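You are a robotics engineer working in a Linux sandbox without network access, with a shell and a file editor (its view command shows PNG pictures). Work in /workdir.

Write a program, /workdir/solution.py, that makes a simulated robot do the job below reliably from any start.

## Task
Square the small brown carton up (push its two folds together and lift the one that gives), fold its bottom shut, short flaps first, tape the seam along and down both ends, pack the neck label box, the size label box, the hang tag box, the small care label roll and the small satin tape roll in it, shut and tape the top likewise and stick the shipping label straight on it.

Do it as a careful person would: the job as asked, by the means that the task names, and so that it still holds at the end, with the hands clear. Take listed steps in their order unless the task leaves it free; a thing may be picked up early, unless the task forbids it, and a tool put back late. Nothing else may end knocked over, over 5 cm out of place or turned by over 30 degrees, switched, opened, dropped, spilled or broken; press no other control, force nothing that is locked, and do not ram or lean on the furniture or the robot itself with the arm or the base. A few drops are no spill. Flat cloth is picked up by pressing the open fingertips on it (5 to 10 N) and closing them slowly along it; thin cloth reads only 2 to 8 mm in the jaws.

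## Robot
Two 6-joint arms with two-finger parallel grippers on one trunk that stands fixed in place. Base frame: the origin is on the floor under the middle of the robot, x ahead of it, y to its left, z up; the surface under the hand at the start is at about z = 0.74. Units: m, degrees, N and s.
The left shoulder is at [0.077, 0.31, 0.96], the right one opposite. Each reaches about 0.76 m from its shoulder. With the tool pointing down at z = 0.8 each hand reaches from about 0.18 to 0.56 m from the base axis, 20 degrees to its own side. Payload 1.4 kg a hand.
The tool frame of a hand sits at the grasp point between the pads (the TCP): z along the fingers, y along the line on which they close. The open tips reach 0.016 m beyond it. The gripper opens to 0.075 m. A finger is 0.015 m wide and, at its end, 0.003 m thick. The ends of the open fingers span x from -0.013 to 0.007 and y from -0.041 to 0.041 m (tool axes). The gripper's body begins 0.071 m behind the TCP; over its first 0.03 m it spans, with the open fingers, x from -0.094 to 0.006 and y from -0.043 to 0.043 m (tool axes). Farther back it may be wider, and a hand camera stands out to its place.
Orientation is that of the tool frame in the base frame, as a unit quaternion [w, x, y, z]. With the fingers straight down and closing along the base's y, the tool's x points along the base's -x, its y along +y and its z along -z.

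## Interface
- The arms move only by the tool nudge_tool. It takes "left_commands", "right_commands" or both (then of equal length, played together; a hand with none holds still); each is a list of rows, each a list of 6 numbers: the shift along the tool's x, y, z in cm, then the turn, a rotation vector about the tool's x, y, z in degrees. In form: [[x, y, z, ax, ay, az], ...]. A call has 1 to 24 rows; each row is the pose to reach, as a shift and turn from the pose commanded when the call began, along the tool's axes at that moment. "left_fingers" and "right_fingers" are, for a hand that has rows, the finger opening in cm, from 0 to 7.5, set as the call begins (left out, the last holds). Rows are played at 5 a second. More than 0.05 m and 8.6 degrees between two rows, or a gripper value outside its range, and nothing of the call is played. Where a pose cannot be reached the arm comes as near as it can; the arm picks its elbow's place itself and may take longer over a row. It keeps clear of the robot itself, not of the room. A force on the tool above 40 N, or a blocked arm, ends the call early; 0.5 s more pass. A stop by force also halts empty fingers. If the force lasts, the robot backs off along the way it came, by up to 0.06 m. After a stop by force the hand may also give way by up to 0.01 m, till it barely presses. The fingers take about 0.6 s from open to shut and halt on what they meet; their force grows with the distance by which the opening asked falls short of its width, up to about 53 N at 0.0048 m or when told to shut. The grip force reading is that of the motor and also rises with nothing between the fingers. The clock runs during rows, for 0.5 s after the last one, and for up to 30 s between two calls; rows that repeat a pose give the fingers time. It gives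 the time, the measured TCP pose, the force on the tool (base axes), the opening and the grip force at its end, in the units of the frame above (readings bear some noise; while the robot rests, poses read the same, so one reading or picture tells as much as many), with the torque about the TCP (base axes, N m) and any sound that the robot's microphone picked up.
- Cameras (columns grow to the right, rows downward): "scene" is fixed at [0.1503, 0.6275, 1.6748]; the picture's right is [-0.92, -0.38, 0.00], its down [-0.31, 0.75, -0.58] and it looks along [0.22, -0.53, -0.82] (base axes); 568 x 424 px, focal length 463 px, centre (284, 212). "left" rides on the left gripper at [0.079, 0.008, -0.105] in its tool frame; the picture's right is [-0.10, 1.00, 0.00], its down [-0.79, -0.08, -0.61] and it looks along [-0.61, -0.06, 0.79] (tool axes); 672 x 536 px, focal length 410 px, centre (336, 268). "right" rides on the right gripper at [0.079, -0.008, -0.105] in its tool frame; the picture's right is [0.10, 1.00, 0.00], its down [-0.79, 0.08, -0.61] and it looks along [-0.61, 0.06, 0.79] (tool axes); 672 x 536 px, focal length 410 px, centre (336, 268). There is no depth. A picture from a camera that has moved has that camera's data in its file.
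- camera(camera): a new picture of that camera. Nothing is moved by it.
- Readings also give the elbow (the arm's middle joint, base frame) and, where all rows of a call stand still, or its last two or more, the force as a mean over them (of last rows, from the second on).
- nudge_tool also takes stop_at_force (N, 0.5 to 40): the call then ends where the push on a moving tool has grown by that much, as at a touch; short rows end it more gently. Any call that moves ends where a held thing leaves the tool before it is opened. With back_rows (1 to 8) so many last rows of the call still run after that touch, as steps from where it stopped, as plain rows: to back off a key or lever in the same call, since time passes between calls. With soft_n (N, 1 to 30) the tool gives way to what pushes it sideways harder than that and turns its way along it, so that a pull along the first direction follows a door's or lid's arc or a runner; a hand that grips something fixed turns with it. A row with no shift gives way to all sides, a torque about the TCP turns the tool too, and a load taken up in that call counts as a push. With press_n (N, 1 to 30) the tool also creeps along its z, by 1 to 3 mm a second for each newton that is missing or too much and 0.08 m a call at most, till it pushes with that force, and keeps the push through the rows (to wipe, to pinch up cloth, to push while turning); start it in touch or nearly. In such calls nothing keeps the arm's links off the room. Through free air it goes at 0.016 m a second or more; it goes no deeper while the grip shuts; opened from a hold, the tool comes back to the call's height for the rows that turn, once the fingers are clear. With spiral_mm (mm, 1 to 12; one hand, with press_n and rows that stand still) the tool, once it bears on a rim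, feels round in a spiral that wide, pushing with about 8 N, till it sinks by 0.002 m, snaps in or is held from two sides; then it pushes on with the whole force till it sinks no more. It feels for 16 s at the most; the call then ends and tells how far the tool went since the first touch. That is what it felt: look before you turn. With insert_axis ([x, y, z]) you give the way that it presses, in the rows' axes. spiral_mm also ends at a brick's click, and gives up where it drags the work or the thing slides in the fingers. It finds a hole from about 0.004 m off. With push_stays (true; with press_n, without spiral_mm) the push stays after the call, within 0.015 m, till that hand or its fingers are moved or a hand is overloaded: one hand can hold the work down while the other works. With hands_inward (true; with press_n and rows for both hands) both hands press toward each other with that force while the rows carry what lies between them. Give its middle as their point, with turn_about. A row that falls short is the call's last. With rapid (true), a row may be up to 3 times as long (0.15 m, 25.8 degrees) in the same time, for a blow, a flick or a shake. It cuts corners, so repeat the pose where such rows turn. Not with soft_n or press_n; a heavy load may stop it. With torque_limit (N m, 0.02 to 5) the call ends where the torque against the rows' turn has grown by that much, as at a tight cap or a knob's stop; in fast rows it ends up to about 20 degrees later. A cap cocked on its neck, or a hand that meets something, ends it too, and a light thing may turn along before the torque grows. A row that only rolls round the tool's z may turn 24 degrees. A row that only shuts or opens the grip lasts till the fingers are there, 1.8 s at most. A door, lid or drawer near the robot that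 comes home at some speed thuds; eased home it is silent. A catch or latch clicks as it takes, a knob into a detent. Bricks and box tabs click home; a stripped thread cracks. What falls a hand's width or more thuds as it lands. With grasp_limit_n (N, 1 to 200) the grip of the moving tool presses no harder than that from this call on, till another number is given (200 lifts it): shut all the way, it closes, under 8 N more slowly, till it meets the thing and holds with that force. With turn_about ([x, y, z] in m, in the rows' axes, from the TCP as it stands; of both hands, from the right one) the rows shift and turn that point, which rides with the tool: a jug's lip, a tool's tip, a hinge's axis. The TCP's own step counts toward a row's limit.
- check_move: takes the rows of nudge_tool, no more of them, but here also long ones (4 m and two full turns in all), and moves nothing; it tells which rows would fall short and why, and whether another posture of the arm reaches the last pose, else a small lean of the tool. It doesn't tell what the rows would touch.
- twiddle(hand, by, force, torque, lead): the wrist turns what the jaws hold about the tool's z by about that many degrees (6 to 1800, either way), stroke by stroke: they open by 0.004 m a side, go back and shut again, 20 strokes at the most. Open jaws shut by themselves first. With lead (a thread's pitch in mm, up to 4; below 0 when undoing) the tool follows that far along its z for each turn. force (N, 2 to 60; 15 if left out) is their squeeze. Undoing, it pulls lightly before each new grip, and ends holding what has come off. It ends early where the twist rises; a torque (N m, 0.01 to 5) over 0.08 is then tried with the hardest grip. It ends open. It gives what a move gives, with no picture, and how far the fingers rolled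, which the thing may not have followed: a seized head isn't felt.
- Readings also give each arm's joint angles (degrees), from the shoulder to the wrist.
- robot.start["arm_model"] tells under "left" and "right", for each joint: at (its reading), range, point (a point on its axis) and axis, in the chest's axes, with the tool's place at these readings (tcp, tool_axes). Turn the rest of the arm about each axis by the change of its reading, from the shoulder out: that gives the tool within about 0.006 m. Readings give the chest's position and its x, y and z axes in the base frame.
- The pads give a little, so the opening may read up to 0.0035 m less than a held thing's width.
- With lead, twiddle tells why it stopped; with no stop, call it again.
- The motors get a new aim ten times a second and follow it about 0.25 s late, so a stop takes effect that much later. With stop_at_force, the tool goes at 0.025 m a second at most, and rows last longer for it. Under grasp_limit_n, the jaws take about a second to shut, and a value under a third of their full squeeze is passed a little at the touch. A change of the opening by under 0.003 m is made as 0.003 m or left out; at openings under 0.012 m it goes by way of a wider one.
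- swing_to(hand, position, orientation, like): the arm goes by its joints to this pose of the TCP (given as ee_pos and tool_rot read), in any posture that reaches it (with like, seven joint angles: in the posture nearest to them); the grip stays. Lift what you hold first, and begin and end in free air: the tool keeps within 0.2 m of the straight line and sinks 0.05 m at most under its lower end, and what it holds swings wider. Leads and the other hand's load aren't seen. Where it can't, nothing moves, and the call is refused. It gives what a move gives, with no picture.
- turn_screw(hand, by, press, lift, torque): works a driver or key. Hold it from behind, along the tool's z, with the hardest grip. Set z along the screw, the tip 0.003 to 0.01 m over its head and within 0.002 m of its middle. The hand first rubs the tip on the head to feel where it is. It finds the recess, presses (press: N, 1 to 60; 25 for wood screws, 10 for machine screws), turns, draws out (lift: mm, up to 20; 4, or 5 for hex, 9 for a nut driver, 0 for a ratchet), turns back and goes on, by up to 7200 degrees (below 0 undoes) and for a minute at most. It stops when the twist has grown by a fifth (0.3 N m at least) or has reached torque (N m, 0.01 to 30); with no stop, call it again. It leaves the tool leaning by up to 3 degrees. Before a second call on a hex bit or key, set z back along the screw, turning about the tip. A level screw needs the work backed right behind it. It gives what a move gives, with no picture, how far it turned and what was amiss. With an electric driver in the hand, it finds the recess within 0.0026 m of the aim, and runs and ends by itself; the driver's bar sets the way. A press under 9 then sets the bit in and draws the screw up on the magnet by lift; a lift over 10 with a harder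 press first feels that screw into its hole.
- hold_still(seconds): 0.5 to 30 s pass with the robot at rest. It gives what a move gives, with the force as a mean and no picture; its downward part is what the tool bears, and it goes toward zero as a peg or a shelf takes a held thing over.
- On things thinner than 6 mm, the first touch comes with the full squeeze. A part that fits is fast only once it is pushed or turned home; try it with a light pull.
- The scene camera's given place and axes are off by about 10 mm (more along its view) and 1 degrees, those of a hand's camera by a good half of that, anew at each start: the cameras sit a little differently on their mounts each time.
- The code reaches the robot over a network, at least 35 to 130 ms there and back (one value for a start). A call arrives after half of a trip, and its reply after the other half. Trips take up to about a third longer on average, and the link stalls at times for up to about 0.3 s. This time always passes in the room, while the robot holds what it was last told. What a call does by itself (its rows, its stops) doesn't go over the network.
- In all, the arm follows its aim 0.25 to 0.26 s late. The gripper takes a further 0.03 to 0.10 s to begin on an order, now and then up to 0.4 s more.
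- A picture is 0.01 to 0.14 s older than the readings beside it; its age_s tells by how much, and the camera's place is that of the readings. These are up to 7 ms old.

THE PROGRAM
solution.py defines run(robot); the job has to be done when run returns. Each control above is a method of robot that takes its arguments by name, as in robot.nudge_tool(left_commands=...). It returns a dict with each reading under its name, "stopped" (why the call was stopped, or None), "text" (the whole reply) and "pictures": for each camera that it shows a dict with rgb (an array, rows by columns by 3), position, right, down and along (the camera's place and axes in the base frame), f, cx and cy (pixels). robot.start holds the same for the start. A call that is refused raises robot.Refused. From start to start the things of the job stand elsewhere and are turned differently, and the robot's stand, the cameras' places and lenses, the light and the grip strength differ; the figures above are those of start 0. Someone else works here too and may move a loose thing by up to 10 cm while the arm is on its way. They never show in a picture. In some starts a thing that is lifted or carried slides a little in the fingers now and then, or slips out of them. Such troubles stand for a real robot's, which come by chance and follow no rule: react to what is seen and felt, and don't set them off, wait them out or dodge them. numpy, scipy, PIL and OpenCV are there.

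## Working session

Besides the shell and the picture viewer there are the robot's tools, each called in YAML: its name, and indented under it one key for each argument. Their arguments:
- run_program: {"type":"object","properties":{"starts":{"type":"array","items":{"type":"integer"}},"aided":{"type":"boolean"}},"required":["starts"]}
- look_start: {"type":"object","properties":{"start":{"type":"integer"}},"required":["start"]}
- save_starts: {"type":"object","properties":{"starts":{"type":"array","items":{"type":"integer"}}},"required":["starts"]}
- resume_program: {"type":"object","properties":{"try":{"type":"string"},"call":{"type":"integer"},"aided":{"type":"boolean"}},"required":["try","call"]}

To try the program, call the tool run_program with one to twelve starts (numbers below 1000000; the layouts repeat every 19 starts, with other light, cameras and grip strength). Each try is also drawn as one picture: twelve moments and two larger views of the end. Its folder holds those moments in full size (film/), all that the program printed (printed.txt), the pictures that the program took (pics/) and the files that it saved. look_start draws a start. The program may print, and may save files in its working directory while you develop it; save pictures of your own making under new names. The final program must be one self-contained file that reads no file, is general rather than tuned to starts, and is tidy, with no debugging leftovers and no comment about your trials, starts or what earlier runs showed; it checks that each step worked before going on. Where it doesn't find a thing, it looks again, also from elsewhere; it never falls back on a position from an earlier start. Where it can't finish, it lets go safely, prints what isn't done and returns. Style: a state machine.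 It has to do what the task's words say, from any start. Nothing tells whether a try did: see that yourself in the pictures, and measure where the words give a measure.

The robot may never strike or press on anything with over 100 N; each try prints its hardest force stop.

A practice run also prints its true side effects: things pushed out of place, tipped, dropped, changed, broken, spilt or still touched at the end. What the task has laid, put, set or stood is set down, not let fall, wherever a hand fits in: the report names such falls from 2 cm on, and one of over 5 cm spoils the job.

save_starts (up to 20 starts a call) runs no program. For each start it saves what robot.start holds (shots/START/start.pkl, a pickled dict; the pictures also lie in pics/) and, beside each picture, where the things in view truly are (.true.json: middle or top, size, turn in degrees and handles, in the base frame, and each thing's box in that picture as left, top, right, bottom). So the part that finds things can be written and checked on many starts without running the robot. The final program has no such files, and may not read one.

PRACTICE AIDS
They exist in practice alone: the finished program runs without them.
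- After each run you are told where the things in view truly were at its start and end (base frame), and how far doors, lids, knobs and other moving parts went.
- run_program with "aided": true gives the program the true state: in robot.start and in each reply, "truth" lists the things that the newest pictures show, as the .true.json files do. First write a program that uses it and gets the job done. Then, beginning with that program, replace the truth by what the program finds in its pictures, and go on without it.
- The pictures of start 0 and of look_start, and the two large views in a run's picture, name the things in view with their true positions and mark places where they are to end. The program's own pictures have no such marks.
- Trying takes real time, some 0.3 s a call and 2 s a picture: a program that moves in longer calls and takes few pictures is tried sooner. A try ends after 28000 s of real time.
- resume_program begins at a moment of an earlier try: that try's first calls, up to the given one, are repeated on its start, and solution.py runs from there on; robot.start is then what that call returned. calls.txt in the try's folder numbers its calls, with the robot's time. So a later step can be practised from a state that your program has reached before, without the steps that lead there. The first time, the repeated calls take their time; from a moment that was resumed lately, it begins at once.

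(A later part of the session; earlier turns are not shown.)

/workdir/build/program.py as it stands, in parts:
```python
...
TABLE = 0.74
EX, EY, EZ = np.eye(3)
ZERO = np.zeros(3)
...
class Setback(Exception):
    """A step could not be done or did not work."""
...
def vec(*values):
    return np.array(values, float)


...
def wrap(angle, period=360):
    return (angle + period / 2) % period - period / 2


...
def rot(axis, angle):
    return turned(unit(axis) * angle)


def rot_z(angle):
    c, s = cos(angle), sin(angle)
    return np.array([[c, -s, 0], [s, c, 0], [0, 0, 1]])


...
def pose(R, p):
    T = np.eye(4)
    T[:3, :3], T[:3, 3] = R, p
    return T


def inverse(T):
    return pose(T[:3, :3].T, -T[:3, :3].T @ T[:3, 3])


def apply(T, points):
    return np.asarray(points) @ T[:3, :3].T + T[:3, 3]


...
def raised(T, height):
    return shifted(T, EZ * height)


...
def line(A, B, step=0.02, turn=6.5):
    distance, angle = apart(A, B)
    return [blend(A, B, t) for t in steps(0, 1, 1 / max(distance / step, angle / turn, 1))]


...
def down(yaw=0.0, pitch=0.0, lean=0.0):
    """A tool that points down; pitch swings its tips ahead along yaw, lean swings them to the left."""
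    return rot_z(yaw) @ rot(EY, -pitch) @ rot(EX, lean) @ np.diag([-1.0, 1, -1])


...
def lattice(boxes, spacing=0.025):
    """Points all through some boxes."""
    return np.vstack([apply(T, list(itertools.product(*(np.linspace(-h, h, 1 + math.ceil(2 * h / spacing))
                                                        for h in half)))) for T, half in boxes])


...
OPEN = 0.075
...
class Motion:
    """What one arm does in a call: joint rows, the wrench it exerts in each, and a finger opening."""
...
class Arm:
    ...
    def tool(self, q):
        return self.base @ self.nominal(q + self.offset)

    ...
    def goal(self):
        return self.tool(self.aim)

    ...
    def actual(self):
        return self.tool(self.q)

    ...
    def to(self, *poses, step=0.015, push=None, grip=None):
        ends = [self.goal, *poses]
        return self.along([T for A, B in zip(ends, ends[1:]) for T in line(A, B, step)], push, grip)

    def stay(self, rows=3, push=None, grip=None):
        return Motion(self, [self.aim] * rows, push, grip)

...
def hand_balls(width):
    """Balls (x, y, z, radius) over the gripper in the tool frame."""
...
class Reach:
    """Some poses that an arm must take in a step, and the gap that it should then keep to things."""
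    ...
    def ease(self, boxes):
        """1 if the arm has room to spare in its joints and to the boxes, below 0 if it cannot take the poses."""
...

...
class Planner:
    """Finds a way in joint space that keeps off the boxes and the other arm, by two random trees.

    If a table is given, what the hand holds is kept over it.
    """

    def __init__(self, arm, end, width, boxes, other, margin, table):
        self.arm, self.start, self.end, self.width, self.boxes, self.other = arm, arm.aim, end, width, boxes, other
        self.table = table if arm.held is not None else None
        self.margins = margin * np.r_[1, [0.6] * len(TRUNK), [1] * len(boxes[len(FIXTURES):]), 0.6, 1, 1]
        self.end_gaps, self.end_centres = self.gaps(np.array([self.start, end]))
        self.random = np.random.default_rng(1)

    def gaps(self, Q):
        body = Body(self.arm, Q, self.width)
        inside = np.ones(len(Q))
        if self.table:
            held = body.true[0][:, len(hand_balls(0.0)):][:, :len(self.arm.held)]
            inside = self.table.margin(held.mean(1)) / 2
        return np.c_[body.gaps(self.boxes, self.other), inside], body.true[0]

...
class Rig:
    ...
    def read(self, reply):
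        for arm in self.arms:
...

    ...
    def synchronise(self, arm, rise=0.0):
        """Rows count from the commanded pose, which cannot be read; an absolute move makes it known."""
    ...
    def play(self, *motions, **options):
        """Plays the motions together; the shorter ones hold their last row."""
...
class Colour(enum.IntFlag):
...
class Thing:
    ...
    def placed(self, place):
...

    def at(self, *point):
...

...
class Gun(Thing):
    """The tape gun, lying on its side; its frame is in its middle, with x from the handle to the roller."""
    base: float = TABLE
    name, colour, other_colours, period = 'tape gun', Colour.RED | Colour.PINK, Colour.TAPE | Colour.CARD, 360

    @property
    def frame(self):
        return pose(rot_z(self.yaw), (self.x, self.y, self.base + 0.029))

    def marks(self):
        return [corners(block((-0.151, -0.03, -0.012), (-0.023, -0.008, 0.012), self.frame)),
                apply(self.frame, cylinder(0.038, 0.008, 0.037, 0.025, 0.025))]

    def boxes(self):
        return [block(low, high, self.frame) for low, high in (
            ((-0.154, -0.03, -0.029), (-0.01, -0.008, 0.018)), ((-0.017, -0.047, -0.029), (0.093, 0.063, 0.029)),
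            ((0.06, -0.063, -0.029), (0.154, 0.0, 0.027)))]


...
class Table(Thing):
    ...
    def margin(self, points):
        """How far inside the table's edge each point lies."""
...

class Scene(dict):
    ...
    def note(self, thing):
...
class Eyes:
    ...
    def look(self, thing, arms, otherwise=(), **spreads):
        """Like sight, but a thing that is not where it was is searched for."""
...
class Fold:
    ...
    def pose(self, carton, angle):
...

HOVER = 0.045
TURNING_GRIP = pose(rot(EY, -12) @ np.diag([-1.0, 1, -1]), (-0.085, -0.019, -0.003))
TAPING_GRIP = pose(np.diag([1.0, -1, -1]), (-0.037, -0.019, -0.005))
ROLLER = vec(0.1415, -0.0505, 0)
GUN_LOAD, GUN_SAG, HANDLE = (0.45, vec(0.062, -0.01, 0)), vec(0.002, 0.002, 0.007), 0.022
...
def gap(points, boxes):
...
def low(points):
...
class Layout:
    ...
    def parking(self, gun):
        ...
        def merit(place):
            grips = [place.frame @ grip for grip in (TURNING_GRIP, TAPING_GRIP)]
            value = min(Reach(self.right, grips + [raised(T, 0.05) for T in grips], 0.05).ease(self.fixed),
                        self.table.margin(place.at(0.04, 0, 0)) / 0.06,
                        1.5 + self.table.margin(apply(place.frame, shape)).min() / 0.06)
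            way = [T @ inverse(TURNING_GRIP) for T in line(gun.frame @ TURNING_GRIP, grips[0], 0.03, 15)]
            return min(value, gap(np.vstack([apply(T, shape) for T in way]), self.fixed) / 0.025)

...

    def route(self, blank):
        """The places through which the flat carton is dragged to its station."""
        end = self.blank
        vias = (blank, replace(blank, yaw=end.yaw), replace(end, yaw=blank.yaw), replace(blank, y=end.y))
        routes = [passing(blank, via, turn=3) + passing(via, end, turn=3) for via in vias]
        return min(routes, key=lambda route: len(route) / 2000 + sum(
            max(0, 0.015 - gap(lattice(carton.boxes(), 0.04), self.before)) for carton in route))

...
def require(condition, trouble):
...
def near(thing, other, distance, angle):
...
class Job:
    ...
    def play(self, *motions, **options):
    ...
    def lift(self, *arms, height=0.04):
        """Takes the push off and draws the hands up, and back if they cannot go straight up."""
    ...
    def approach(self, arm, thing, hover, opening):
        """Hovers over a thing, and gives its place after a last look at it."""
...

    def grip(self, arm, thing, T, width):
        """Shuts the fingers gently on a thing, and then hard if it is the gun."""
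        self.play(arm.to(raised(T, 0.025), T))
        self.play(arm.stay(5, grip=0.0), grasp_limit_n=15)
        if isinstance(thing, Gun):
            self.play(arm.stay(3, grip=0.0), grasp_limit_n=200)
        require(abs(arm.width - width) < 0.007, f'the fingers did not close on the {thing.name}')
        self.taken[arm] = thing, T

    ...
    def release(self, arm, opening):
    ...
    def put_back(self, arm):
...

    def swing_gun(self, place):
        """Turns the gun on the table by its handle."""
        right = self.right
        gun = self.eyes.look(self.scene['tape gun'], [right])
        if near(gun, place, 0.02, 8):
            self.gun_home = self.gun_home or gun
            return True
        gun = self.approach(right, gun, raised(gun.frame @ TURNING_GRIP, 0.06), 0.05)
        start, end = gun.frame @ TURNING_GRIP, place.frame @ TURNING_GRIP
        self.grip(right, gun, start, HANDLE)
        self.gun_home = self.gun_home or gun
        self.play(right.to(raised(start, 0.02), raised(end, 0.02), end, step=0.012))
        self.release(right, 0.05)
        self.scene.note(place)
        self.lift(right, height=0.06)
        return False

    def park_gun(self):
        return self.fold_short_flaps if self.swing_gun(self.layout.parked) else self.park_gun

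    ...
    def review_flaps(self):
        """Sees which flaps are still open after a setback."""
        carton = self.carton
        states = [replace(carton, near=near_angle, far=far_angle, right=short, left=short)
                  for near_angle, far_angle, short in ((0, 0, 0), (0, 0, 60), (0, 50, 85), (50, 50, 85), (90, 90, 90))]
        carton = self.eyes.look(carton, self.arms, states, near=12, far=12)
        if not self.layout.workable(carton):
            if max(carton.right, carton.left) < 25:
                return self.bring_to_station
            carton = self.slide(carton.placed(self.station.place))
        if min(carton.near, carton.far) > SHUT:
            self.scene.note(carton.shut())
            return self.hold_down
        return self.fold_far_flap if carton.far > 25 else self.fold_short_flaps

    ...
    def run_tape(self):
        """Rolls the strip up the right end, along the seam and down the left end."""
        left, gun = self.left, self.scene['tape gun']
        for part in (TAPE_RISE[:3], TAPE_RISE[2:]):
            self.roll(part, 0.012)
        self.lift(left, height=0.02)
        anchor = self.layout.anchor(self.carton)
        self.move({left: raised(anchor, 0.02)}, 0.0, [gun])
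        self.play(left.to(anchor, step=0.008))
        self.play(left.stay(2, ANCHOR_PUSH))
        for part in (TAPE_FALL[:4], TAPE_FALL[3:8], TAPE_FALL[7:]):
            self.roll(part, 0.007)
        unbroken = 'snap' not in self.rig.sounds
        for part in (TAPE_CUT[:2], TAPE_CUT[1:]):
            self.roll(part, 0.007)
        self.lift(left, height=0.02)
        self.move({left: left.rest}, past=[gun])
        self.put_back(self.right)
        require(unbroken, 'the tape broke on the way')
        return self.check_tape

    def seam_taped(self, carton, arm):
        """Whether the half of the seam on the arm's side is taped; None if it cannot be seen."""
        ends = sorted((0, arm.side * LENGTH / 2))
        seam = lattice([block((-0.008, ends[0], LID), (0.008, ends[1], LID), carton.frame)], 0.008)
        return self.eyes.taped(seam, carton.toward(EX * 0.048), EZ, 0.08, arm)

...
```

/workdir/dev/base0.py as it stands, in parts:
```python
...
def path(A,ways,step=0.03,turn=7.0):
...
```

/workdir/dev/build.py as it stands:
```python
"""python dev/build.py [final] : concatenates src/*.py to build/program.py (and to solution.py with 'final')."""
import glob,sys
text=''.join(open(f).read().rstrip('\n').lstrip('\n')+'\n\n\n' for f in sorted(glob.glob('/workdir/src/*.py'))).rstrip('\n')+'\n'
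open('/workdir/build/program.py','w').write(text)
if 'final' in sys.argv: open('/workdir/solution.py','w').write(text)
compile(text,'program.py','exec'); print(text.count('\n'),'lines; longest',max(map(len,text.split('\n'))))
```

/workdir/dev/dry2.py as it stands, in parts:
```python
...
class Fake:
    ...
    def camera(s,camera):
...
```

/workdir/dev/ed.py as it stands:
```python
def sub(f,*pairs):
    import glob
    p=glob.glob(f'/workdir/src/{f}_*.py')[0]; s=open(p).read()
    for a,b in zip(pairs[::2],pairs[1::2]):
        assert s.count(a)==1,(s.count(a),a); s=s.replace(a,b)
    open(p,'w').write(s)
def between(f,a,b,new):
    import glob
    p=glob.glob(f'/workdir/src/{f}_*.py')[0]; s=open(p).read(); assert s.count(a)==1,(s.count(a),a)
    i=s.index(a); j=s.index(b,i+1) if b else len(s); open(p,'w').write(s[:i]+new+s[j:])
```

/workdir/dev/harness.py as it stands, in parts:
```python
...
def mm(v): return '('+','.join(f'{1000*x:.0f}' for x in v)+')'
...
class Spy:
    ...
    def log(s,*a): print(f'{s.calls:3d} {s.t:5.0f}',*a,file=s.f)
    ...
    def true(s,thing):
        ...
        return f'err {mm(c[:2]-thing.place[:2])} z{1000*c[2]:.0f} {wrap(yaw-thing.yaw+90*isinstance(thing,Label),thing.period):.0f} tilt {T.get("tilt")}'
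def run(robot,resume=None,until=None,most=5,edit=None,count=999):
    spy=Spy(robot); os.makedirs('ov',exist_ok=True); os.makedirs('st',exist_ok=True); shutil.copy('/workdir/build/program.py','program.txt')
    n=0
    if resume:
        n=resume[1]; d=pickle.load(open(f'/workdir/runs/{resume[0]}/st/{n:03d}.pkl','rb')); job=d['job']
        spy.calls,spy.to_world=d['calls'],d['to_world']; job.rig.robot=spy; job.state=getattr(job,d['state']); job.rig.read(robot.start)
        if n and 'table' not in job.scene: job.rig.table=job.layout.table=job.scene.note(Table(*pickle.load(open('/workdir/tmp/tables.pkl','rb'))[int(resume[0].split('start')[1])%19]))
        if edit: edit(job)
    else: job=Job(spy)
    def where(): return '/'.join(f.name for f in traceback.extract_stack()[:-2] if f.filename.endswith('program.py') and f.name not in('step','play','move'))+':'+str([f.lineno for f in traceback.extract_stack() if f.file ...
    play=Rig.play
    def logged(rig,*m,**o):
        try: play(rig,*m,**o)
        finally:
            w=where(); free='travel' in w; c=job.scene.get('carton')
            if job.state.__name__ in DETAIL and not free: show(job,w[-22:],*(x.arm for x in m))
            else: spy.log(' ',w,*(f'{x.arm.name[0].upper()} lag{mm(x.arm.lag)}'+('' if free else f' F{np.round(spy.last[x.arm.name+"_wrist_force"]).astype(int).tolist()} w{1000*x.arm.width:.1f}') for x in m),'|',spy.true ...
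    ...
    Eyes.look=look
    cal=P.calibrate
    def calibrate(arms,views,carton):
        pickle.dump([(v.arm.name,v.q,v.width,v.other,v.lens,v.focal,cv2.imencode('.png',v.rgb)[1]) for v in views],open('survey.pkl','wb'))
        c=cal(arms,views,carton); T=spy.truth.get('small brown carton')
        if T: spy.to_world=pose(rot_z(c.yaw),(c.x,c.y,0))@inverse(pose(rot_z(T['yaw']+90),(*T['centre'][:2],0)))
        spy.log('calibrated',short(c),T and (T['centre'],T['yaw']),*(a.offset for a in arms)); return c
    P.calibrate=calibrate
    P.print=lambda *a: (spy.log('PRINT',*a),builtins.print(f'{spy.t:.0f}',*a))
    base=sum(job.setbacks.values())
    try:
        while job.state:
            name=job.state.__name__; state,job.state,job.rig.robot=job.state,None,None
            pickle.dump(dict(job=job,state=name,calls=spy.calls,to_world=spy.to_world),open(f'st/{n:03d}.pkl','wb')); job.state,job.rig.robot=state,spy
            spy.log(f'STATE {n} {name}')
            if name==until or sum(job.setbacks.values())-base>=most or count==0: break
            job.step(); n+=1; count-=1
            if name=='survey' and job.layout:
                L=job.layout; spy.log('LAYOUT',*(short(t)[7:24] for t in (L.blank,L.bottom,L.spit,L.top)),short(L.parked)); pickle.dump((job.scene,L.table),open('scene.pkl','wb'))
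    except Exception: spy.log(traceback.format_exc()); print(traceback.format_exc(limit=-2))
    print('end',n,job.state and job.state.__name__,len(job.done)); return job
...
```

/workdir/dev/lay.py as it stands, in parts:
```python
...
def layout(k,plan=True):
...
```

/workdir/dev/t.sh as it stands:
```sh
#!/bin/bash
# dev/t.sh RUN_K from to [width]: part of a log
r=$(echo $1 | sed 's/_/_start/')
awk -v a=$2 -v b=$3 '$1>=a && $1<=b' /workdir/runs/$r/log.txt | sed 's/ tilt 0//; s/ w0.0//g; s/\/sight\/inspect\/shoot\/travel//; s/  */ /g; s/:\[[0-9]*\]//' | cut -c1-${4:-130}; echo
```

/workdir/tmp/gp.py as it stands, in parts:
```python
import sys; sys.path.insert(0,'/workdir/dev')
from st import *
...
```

```bash
cd /workdir; cat dev/pics.py; dev/t.sh 090_7 520 560 150 | cut -c1-170; ls runs/090_start7/pics | tail -5; grep -A3 "tape gun" runs/090_start7/printed.txt | tail -8 | cut -c1-250; dev/t.sh 077_4 364 372 150
```

```text
"""python dev/pics.py RUN:N ... [-c cols] : the program's N-th pictures side by side -> tmp/m.png"""
import sys,glob,cv2,numpy as np
a=sys.argv[1:]; cols=3
if '-c' in a: i=a.index('-c'); cols=int(a[i+1]); del a[i:i+2]
ims=[]
for x in a:
    r,n=x.split(':'); r=r.replace('_','_start') if 'start' not in r else r
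    fs=sorted(f for f in glob.glob(f'/workdir/runs/{r}/pics/*.png') if not f.split('/')[-1].startswith('000'))
    im=cv2.resize(cv2.imread(fs[int(n)-1]),(448,357),interpolation=cv2.INTER_AREA); cv2.putText(im,x+' '+fs[int(n)-1].split('/')[-1],(4,14),0,.45,(0,255,255)); ims.append(im)
while len(ims)%cols: ims.append(ims[0]*0)
cv2.imwrite('/workdir/tmp/m.png',np.vstack([np.hstack(ims[i:i+cols]) for i in range(0,len(ims),cols)]))
520 998 start_tape/take_up R lag(2,0,-3) F[-1, -1, -8] w21.9 | err (6,-3,1) -0 tilt 90 W88 l89 f52 b52
521 1002 start_tape/travel R lag(5,-2,24) | err (4,-3,1) -1 tilt 90 W88 l89 f52 b52
524 1003 gun_shift 120 pic 118
524 1003 PRINT the tape gun has slid in the fingers
525 1005 TEXT stopped in row 1 (right hand): the held thing left the tool; the commanded pose is now the measured one
527 1006 start_tape/put_back/put/travel R lag(0,0,0) | err (4,-3,1) -1 tilt 90 W88 l89 f52 b52
527 1006 PRINT start_tape: a move was stopped (stopped in row 1 (right hand): the held thing left the tool; the commanded pose is now the measured one
528 1007 let_go L lag(0,1,-0) F[-1, 0, 0] w15.0 R lag(0,0,0) F[1, 0, -1] w15.0 | err (-0,-8,1) -0 tilt 90 W88 l89 f52 b52
529 1009 let_go/lift L lag(2,1,-1) F[1, 0, -5] w15.0 | err (-1,-8,1) -0 tilt 90 W88 l89 f52 b52
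530 1010 let_go/lift L lag(2,1,-2) F[0, 0, -5] w15.0 | err (-1,-8,1) -0 tilt 90 l89 W88 f52 b52
531 1011 let_go/lift R lag(-0,-1,2) F[0, 2, -5] w15.0 | err (-1,-8,1) -0 tilt 90 l89 W88 f52 b52
531 1011 STATE 52 review_flaps
532 1017 review_flaps/look L lag(1,-0,-1) R lag(0,0,-3) | err (-1,-8,1) -0 tilt 90 l89 W88 f52 b52 r89
534 1017 fit q0.76 carton (313,-2) 7.6 upright w92 n82 f90 r90 l90 | err (0,-2,1) 0 tilt 90 l89 W88 f52 b52 r89 [ov69]
535 1021 review_flaps/slide/travel L lag(-3,1,-1) R lag(0,-0,-3) | err (0,-2,1) 0 tilt 90 r89 l89 W88 f52 b52
536 1023 review_flaps/slide L lag(2,-0,-0) F[-5, 4, 0] w49.8 R lag(1,-1,-1) F[8, 0, -2] w50.4 | err (-1,-0,1) 0 tilt 90 r89 l89 W88 b52 f52
537 1024 review_flaps/slide L lag(7,-2,1) F[-8, 5, 1] w49.8 R lag(-1,5,1) F[9, 0, -3] w50.7 | err (0,-1,-0) 0 tilt 90 r89 l89 W88 f52 b52
538 1026 review_flaps/slide L lag(6,5,1) F[-10, 6, 1] w49.8 R lag(-5,2,-1) F[-6, -6, 1] w49.8 | err (-0,-2,-0) -3 tilt 90 r89 l89 W88 f55 b52
539 1027 review_flaps/slide L lag(4,4,-2) F[-1, 0, -4] w49.8 R lag(4,-3,-5) F[-2, 0, -3] w49.8 | err (-0,-3,1) -3 tilt 90 l89 r89 W88 f53 b52
540 1031 review_flaps/slide/look L lag(-1,1,-2) R lag(-1,-2,-2) | err (5,-2,1) -5 tilt 90 l89 f53 W88 b53 r89
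542 1031 fit q0.66 carton (428,-17) 37.7 upright w92 n82 f90 r90 l90 | err (2,-0,1) -0 tilt 90 l89 f53 W88 b53 r89 [ov70]
542 1031 STATE 53 start_tape
543 1034 start_tape/look R lag(-2,-2,-2) | err (2,-0,1) -0 tilt 90 l89 f53 W88 b53 r89
544 1034 fit q0.00 tape gun (358,-225) 64.3 | err (-28,-185) z789 22 tilt 90 [ov71]
544 1034 find q0.00 tape gun (358,-225) 64.3 | err (-28,-185) z789 22 tilt 90 [ov72]
545 1036 start_tape/look R lag(-6,-1,-4) | err (2,-0,1) -0 tilt 90 l89 f53 W88 b53 r89
546 1036 fit q0.02 tape gun (356,-220) 65.4 | [ov73]
546 1036 find q0.00 tape gun (358,-225) 64.3 | [ov74]
547 1038 start_tape/look/seek/shoot/travel R lag(-0,-2,-2) | err (2,-0,1) -0 tilt 90 l89 f53 W88 b53 r89
548 1038 find q0.00 tape gun (358,-225) 64.3 | [ov75]
549 1041 start_tape/look/seek/shoot/travel R lag(-3,-1,-1) | err (2,-0,1) -0 tilt 90 l89 f53 W88 b53 r89
550 1041 find q0.38 tape gun (338,-590) -88.9 | err (-8,180) z789 176 tilt 90 [ov76]
551 1043 start_tape/look/seek/inspect/shoot/travel R lag(-0,1,-3) | err (2,-0,1) -0 tilt 90 l89 f53 W88 b53 r89
552 1043 find q0.23 tape gun (292,-402) 94.1 | err (38,-8) z789 -7 tilt 90 [ov77]
553 1046 start_tape/look/seek/shoot/travel R lag(3,2,-4) | err (2,-0,1) -0 tilt 90 l89 f53 W88 b53 r89
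554 1046 find q0.00 tape gun (358,-225) 64.3 | [ov78]
555 1048 start_tape/look/seek/shoot/travel R lag(-1,4,-5) | err (2,-0,1) -0 tilt 90 l89 f53 W88 b53 r89
556 1048 find q0.00 tape gun (358,-225) 64.3 | [ov79]
557 1050 start_tape/look/seek/shoot/travel R lag(-4,1,-7) | err (2,-0,1) -0 tilt 90 f53 l89 b53 r89 W88
558 1050 find q0.00 tape gun (358,-225) 64.3 | [ov80]
559 1053 start_tape/look/seek/shoot/travel R lag(-1,1,1) | err (2,-0,1) -0 tilt 90 l89 f53 W88 b53 r89
560 1053 find q0.00 tape gun (358,-225) 64.3 | [ov81]

799_right.png
802_right.json
802_right.png
805_right.json
805_right.png
972 the tape has not caught
1003 the tape gun has slid in the fingers
1006 start_tape: a move was stopped (stopped in row 1 (right hand): the held thing left the tool; the commanded pose is now the measured one)
1093 start_tape: the tape gun was not found
1189 start_tape: the tape gun was not found
1287 start_tape: the tape gun was not found
1343 return_gun: the tape gun was not found
end 63 return_gun 3
364 592 TEXT stopped in row 9 (right hand): the held thing left the tool; the commanded pose is now the measured one
366 594 tape/travel R lag(0,0,0) | err (-9,-1,-1) -0 tilt 90 l90 b90 f90 W87 r90
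366 594 PRINT tape: a move was stopped (stopped in row 9 (right hand): the held thing left the tool; the commanded pose is now the measured one)
367 595 let_go L lag(0,0,0) F[0, 0, -1] w74.9 R lag(0,-0,0) F[0, 1, 1] w15.0 | err (-9,-1,-1) -0 tilt 90 l90 b90 f90 W87 r90
368 597 let_go/lift L lag(2,-2,0) F[-5, 2, -7] w74.9 | err (-9,-1,-1) -0 tilt 90 l90 b90 f90 W87 r90
369 598 let_go/lift R lag(2,-0,1) F[1, 1, -5] w15.0 | err (-9,-1,-1) -0 tilt 90 l90 b90 f90 W87 r90
369 598 STATE 26 review_flaps
370 601 review_flaps/look L lag(-1,-1,-2) R lag(0,1,0) | err (-9,-1,-1) -0 tilt 90 l90 f90 b90 W87 r90
```

```bash
cd /workdir; python - <<'EOF'
import cv2,numpy as np,glob
ims=[cv2.imread(f'runs/090_start7/ov/{k}.jpg')[:420,:672] for k in (76,77)]
ims+= [cv2.imread(f)[:420,:672] for f in sorted(glob.glob('runs/090_start7/pics/*right.png'))[-12:-10]]
ims=[cv2.resize(i,(672,420)) for i in ims]
cv2.imwrite('tmp/m.png',np.vstack([np.hstack(ims[:2]),np.hstack(ims[2:])]))
EOF
ls runs/077_start4/ runs/077_start4/film; tail -3 runs/077_start4/log.txt | cut -c1-150; grep -n "tape gun" runs/077_start4/log.txt | tail -8 | cut -c1-150
```

```text
runs/077_start4/:
calls.txt
film
film.png
log.txt
ov
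pics
printed.txt
program.txt
scene.pkl
solution.py
st
survey.pkl

runs/077_start4/film:
00_0s.png
01_40s.png
02_85s.png
03_130s.png
04_185s.png
05_259s.png
06_406s.png
07_565s.png
08_735s.png
09_858s.png
10_1003s.png
11_1128s.png
662  1127   let_go/lift:[] L lag(2,4,0) F[-4, -4, -5] w15.0 | err (-7,-1,-0) -0 tilt 90 W87 l90
663  1128   let_go/lift:[] R lag(5,1,-0) F[0, 0, -4] w60.8 | err (-7,-1,-0) -0 tilt 90 W87 l90
663  1128 STATE 52 review_flaps
183:227   387     fit q0.86 tape gun (312,-477) 43.5 |  [ov31]
231:283   479     fit q0.90 tape gun (319,-473) 43.7 | err (-7,1) z769 0 tilt 0 [ov34]
285:359   583     fit q0.90 tape gun (316,-469) 43.5 | err (-8,1) z769 -0 tilt 0 [ov37]
301:381   609     fit q0.00 tape gun (316,-469) 43.5 | err (121,-7) z769 32 tilt 0 [ov39]
302:381   609     find q0.83 tape gun (446,-478) 75.0 | err (-9,2) z769 -0 tilt 0 [ov40]
459:586   956     fit q0.85 tape gun (446,-472) 77.7 | err (-9,1) z769 -1 tilt 0 [ov57]
468:594   972     fit q0.85 tape gun (324,-468) 42.1 | err (-7,-0) z769 -0 tilt 0 [ov58]
507:633  1058     fit q0.86 tape gun (325,-470) 42.7 |  [ov62]
```

View /workdir/tmp/m.png

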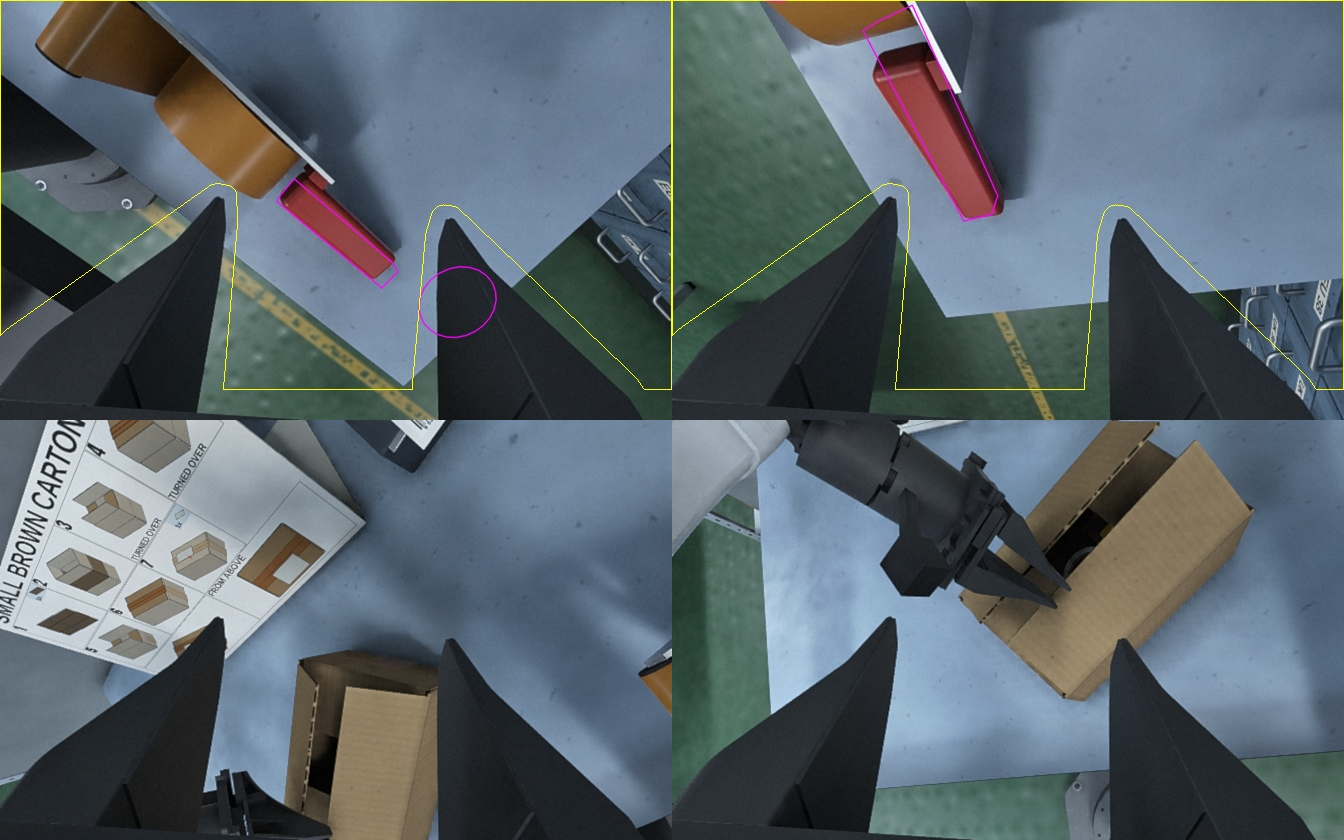

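```bash
cd /workdir; cat > tmp/e1.py <<'EOF'
import sys; sys.path.insert(0,'/workdir/dev')
from ed import *
sub('c',"""    If a table is given, what the hand holds is kept over it.
""","""    If a table is given, what the hand holds is kept over it, and a heavy load within easy reach as well.
""","""            held = body.true[0][:, len(hand_balls(0.0)):][:, :len(self.arm.held)]
            inside = self.table.margin(held.mean(1)) / 2
""","""            held = body.true[0][:, len(hand_balls(0.0)):][:, :len(self.arm.held)].mean(1)
            spare = (0.56 if self.arm.load else 1.0) - np.hypot(*(held - self.arm.root)[:, :2].T)
            inside = np.minimum(self.table.margin(held), spare) / 2
""")
sub('i',"""HOVER = 0.045
TURNING_GRIP = pose(rot(EY, -12) @ np.diag([-1.0, 1, -1]), (-0.085, -0.019, -0.003))
TAPING_GRIP = pose(np.diag([1.0, -1, -1]), (-0.037, -0.019, -0.005))
""","""def gun_grip(along, yaw, pitch, lean=0):
    \"\"\"The fingers about the gun's handle, in the gun's frame; they may lean about the handle to reach farther.\"\"\"
    return pose(rot(EX, lean) @ down(yaw, pitch), (along, -0.019, abs(lean) / 3750 - 0.003))


HOVER = 0.045
TURNING_GRIP, TAPING_GRIP = gun_grip(-0.085, 0, 12), raised(gun_grip(-0.037, 180, 0), -0.002)
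GUN_GRIPS = [gun_grip(along, yaw, pitch, lean) for lean in (0, 12, -12, 24, -24, 36, -36)
             for pitch in (12, 28, -8, 44, 58) for along in (-0.085, -0.05, -0.135) for yaw in (0, 180)]
""")
sub('j',"""    def route(self, blank):""","""    def shunting(self, gun, goal):
        \"\"\"A grip on the gun and the place to take it to: the goal, or else the nearest to it that will do.\"\"\"
        boxes, shape = self.scene.boxes(gun), apply(inverse(gun.frame), lattice(gun.boxes()))

        def remoteness(place):
            return math.dist(place.at(-0.04, 0, 0), goal.at(-0.04, 0, 0)) + abs(wrap(place.yaw - goal.yaw)) / 500

        def reached(poses, boxes):
            return Reach(self.right, poses, 0.06, gap=0.008).ease(boxes) > 0.3

        def clear(frames):
            gaps = [gap(apply(T, shape), boxes) for T in frames]
            margins = [self.table.margin(apply(T, Gun.ROLL)) for T in frames]
            return min(gaps) > min(0.008, gaps[0] - 0.003) and min(margins) > min(0.04, margins[0] - 0.003)

        def moved(turn, way, far):
            middle = gun.at(*Gun.ROLL) + rot_z(way) @ EX * far
            return gun.placed((*(middle - rot_z(gun.yaw + turn) @ Gun.ROLL)[:2], gun.yaw + turn))

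        moves = itertools.product((0, 25, -25, 55, -55), range(0, 360, 30), (0.04, 0.1))
        places = [moved(*move) for move in (*moves, *((turn, 0, 0) for turn in (25, -25, 55, -55, 90, -90)))]
        places = [place for place in places if remoteness(place) < remoteness(gun) - 0.015]
        grips = [grip for grip in GUN_GRIPS if reached(gun.frame @ grip, boxes + gun.boxes()[1:])][:20]
        for place, grip in itertools.product([goal, *sorted(places, key=remoteness)], grips):
            way = line(gun.frame @ grip, place.frame @ grip, 0.03, 15)
            if reached(way + [raised(way[-1], 0.05)], boxes) and clear([gun.frame, *(way @ inverse(grip))]):
                return grip, place
        raise Setback('the tape gun is out of reach')

    def route(self, blank):""","""self.table.margin(place.at(0.04, 0, 0)) / 0.06,""","""self.table.margin(place.at(*Gun.ROLL)) / 0.06,""")
sub('e',"""    name, colour, other_colours, period = 'tape gun', Colour.RED | Colour.PINK, Colour.TAPE | Colour.CARD, 360
""","""    name, colour, other_colours, period = 'tape gun', Colour.RED | Colour.PINK, Colour.TAPE | Colour.CARD, 360
    ROLL = vec(0.038, 0.008, 0)
""")
between('k',"    def swing_gun(self, place):","    def park_gun",'''    def swing_gun(self, goal):
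        """Moves the gun over the table by its handle, a step toward the goal; True if it is there already."""
        right = self.right
        gun = self.eyes.look(self.scene['tape gun'], [right])
        if near(gun, goal, 0.025, 8):
            self.gun_home = self.gun_home or gun
            return True
        grip, place = self.layout.shunting(gun, goal)
        gun = self.approach(right, gun, raised(gun.frame @ grip, 0.06), 0.06)
        start, end, lean = gun.frame @ grip, place.frame @ grip, abs(grip[2, 1])
        square = lean < 0.1
        self.grip(right, gun, start, HANDLE + 0.012 * lean, square)
        self.gun_home = self.gun_home or gun
        self.play(right.to(raised(start, 0.02 * square), raised(end, 0.02 * square), end, step=0.012))
        self.release(right, 0.06)
        self.scene.note(place)
        self.lift(right, height=0.06)
        return False

''')
sub('k','''    def grip(self, arm, thing, T, width):
        """Shuts the fingers gently on a thing, and then hard if it is the gun."""''','''    def grip(self, arm, thing, T, width, hard=False):
        """Shuts the fingers gently on a thing, and then perhaps hard."""''',"        if isinstance(thing, Gun):\n","        if hard:\n",
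"""        gun = self.eyes.look(self.scene['tape gun'], [right])
        gun = self.approach(right, gun, raised(gun.frame @ TAPING_GRIP, 0.06), 0.05)
        self.grip(right, gun, gun.frame @ TAPING_GRIP, HANDLE)
""","""        if not self.swing_gun(self.layout.parked):
            return self.start_tape
        gun = self.scene['tape gun']
        gun = self.approach(right, gun, raised(gun.frame @ TAPING_GRIP, 0.06), 0.05)
        self.grip(right, gun, gun.frame @ TAPING_GRIP, HANDLE, hard=True)
""","""        self.put_back(self.right)
        require(unbroken, 'the tape broke on the way')
        return self.check_tape
""","""        require(unbroken, 'the tape broke on the way')
        return self.lay_gun_down

    def lay_gun_down(self):
        if self.right in self.taken:
            self.put_back(self.right)
        return self.check_tape if self.swing_gun(self.layout.parked) else self.lay_gun_down
""","""        carton = self.eyes.look(carton, self.arms, states, near=12, far=12)
""","""        carton = self.eyes.look(carton, self.arms, states, near=12, far=12)
        if not self.swing_gun(self.layout.parked):
            return self.review_flaps
""")
EOF
python tmp/e1.py; python dev/build.py; time python tmp/gp.py | awk 'NR%2==1 || /back|092/'
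```

```text
2859 lines; longest 120
092_start19 21 [ 0.5  -0.55 45.96] [ 0.43 -0.02 47.42] inverted
  com [ 0.49 -0.51  0.85] r 0.48 tilt 6 x [ 0.38  0.92 -0.01] low 0.075
  com [ 0.53 -0.46  0.88] r 0.50 tilt 26 x [ 0.02  1.   -0.08] low 0.094
  com [ 0.55 -0.4   0.92] r 0.50 tilt 45 x [-0.29  0.91 -0.31] low 0.112
  com [ 0.55 -0.34  0.95] r 0.50 tilt 63 x [-0.41  0.67 -0.61] low 0.136
  com [ 0.57 -0.29  1.  ] r 0.51 tilt 83 x [-0.29  0.45 -0.84] low 0.162
  com [ 0.58 -0.19  1.04] r 0.53 tilt 92 x [-0.19  0.26 -0.95] low 0.188
  com [ 0.6  -0.17  1.03] r 0.55 tilt 90 x [-0.13  0.12 -0.98] low 0.172
 back
  com [0.28 0.13 0.98] r 0.48 tilt 91 x [ 0.58 -0.52 -0.62] low 0.119
  com [0.34 0.14 1.02] r 0.52 tilt 94 x [ 0.32 -0.23 -0.92] low 0.142
  com [0.43 0.08 1.08] r 0.53 tilt 94 x [ 0.12 -0.09 -0.99] low 0.208
  com [ 0.52 -0.06  1.08] r 0.52 tilt 88 x [ 0.   -0.25 -0.97] low 0.202
  com [ 0.57 -0.19  1.05] r 0.52 tilt 78 x [-0.23 -0.22 -0.95] low 0.168
  com [ 0.58 -0.26  0.96] r 0.52 tilt 60 x [-0.44  0.24 -0.87] low 0.105
  com [ 0.57 -0.32  0.91] r 0.51 tilt 44 x [-0.38  0.66 -0.64] low 0.084
  com [ 0.56 -0.37  0.88] r 0.51 tilt 28 x [-0.1   0.92 -0.38] low 0.083
  com [ 0.55 -0.43  0.86] r 0.50 tilt 14 x [ 0.31  0.94 -0.16] low 0.078
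  com [ 0.52 -0.52  0.83] r 0.51 tilt 1 x [ 0.67  0.74 -0.02] low 0.055
092_start19 55 [ 0.5  -0.55 45.87] [ 0.44 -0.02 48.45] upright
  com [ 0.53 -0.49  0.87] r 0.50 tilt 10 x [0.42 0.91 0.01] low 0.089
  com [ 0.55 -0.38  0.91] r 0.49 tilt 25 x [-0.    1.   -0.01] low 0.118
  com [ 0.53 -0.28  0.94] r 0.47 tilt 40 x [-0.4   0.9  -0.15] low 0.137
  com [ 0.5  -0.2   0.96] r 0.46 tilt 54 x [-0.64  0.66 -0.38] low 0.148
  com [ 0.54 -0.18  0.98] r 0.50 tilt 77 x [-0.53  0.54 -0.65] low 0.164
  com [ 0.57 -0.17  0.99] r 0.53 tilt 93 x [-0.27  0.36 -0.89] low 0.151
  com [ 0.61 -0.17  0.96] r 0.56 tilt 90 x [-0.13  0.12 -0.98] low 0.098
 back
  com [0.29 0.13 0.91] r 0.49 tilt 91 x [ 0.59 -0.51 -0.62] low 0.043
  com [0.33 0.15 0.91] r 0.52 tilt 87 x [ 0.32 -0.39 -0.86] low 0.027
  com [0.35 0.14 0.91] r 0.52 tilt 73 x [ 0.   -0.47 -0.88] low 0.035
  com [0.38 0.1  0.96] r 0.51 tilt 62 x [-0.38 -0.32 -0.87] low 0.089
  com [0.46 0.01 0.99] r 0.50 tilt 59 x [-0.52 -0.05 -0.85] low 0.129
  com [ 0.53 -0.12  1.01] r 0.50 tilt 58 x [-0.49  0.2  -0.85] low 0.153
  com [ 0.56 -0.23  0.97] r 0.51 tilt 48 x [-0.43  0.55 -0.71] low 0.129
  com [ 0.57 -0.32  0.9 ] r 0.51 tilt 33 x [-0.2   0.86 -0.46] low 0.095
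  com [ 0.57 -0.41  0.85] r 0.52 tilt 18 x [ 0.19  0.96 -0.22] low 0.069
  com [ 0.54 -0.5   0.81] r 0.52 tilt 5 x [ 0.58  0.82 -0.04] low 0.038
  com [ 0.52 -0.54  0.82] r 0.51 tilt 0 x [ 0.7   0.72 -0.  ] low 0.049
real	0m14.572s
user	0m14.374s
sys	0m0.223s
```

```bash
cd /workdir; cat > tmp/e1.py <<'EOF'
import sys; sys.path.insert(0,'/workdir/dev')
from ed import *
sub('c',"""    If a table is given, what the hand holds is kept over it, and a heavy load within easy reach as well.
""","""    If a table is given, what the hand holds is kept over it.
""","""            held = body.true[0][:, len(hand_balls(0.0)):][:, :len(self.arm.held)].mean(1)
            spare = (0.56 if self.arm.load else 1.0) - np.hypot(*(held - self.arm.root)[:, :2].T)
            inside = np.minimum(self.table.margin(held), spare) / 2
""","""            held = body.true[0][:, len(hand_balls(0.0)):][:, :len(self.arm.held)]
            inside = self.table.margin(held.mean(1)) / 2
""")
EOF
python tmp/e1.py; python dev/build.py
python - <<'EOF'
p='/workdir/dev/harness.py'; s=open(p).read()
s=s.replace("def run(robot,resume=None,until=None,most=5,edit=None,count=999):","def run(robot,resume=None,until=None,most=5,edit=None,count=999,drops=None,stop_on=()):")
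s=s.replace("""    def logged(rig,*m,**o):
        try: play(rig,*m,**o)
""","""    rnd=np.random.default_rng(int(os.getcwd().split('start')[-1].split('_')[0])+int(os.getcwd().split('/')[-1][:3])*1000); dropped=collections.Counter()
    def drop(rig,m):
        "practice only: lets the held thing go on the way, to try the recovery"
        arm=m[0].arm
        if not drops or len(m)>1 or arm.held is None or arm not in job.taken: return
        w=where(); thing=job.taken[arm][0]; kind='gun' if isinstance(thing,Gun) else 'good'
        if kind not in drops or 'travel' not in w or len(m[0].rows)<4: return
        chance,count,high=drops[kind]
        if dropped[kind]>=count or rnd.random()>chance: return
        rows=m[0].rows; low=[(apply(arm.tool(q),arm.held[:,:3])[:,2]-arm.held[:,3]).min()-TABLE for q in rows]
        ks=[k for k in range(1,len(rows)-1) if low[k]<high]
        if not ks: return
        k=int(rnd.choice(ks)); dropped[kind]+=1; w0=arm.width
        play(rig,Motion(arm,rows[:k],[ZERO])); play(rig,Motion(arm,rows[k:k+2],[ZERO],min(OPEN,w0+0.02)),grasp_limit_n=200); arm.load=None
        play(rig,arm.stay(4,grip=0.0))
        for a in rig.arms: rig.synchronise(a)
        spy.camera(camera='scene'); T=next((v for n,v in spy.truth.items() if n.endswith(thing.name)),None)
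        spy.log('DROP',thing.name,w[-40:],f'row {k}/{len(rows)} low {low[k]:.3f} at',mm(arm.actual[:3,3]),'->',T and (mm(T['centre']),T['yaw'],T.get('tilt')))
        raise Setback('a move was stopped (practice drop)')
    def logged(rig,*m,**o):
        try: drop(rig,m); play(rig,*m,**o)
""")
s=s.replace("""    P.print=lambda *a: (spy.log('PRINT',*a),builtins.print(f'{spy.t:.0f}',*a))
""","""    said=[]
    P.print=lambda *a: (spy.log('PRINT',*a),said.append(a[0]),builtins.print(f'{spy.t:.0f}',*a))
""").replace("or count==0: break","or count==0 or any(w in t for w in stop_on for t in said): break")
open(p,'w').write(s)
EOF
cat dev/stub.py; cat > solution.py <<'EOF'
import sys; sys.path.insert(0,'/workdir/dev')
import harness
def run(robot):
    harness.run(robot, most=9, until='turn_over', drops={'gun':(0.8,3,0.3)}, stop_on=('not found','out of reach'))
EOF
timeout 500 python dev/dry3.py 0 1 5 10 -q
```

```text
2858 lines; longest 120
import sys; sys.path.insert(0,'/workdir/dev')
import harness
def run(robot): harness.run(robot, most=10)
0 blank [ 0.42  0.01 -3.  ] bottom [ 0.41  0.   43.  ] spit [0.39 0.01 0.  ] top [ 0.43 -0.02 43.  ] gun [  0.551  -0.57  -13.878] -> [ 0.5   -0.55  46.396]
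0 time 814 calls 360 pics 80 done 6
1 blank [ 0.42  0.01 -3.  ] bottom [ 0.41  0.   43.  ] spit [0.39 0.01 0.  ] top [ 0.43 -0.02 43.  ] gun [ -0.012  -0.623 -58.089] -> [ -0.025  -0.625 -28.657]
there is no better place for the satin tape roll yet
1 time 908 calls 395 pics 88 done 6
5 blank [ 0.42  0.01 -3.  ] bottom [ 0.41  0.   43.  ] spit [0.41 0.01 0.  ] top [ 0.43 -0.02 43.  ] gun [  0.483  -0.609 -12.786] -> [ 0.45  -0.625 36.194]
5 time 823 calls 361 pics 80 done 6
10 blank [ 0.42  0.01 -3.  ] bottom [ 0.41  0.   43.  ] spit [0.39 0.01 0.  ] top [ 0.43 -0.02 43.  ] gun [ 0.356 -0.529 -0.128] -> [ 0.35  -0.525 38.193]
10 time 808 calls 349 pics 78 done 6
```

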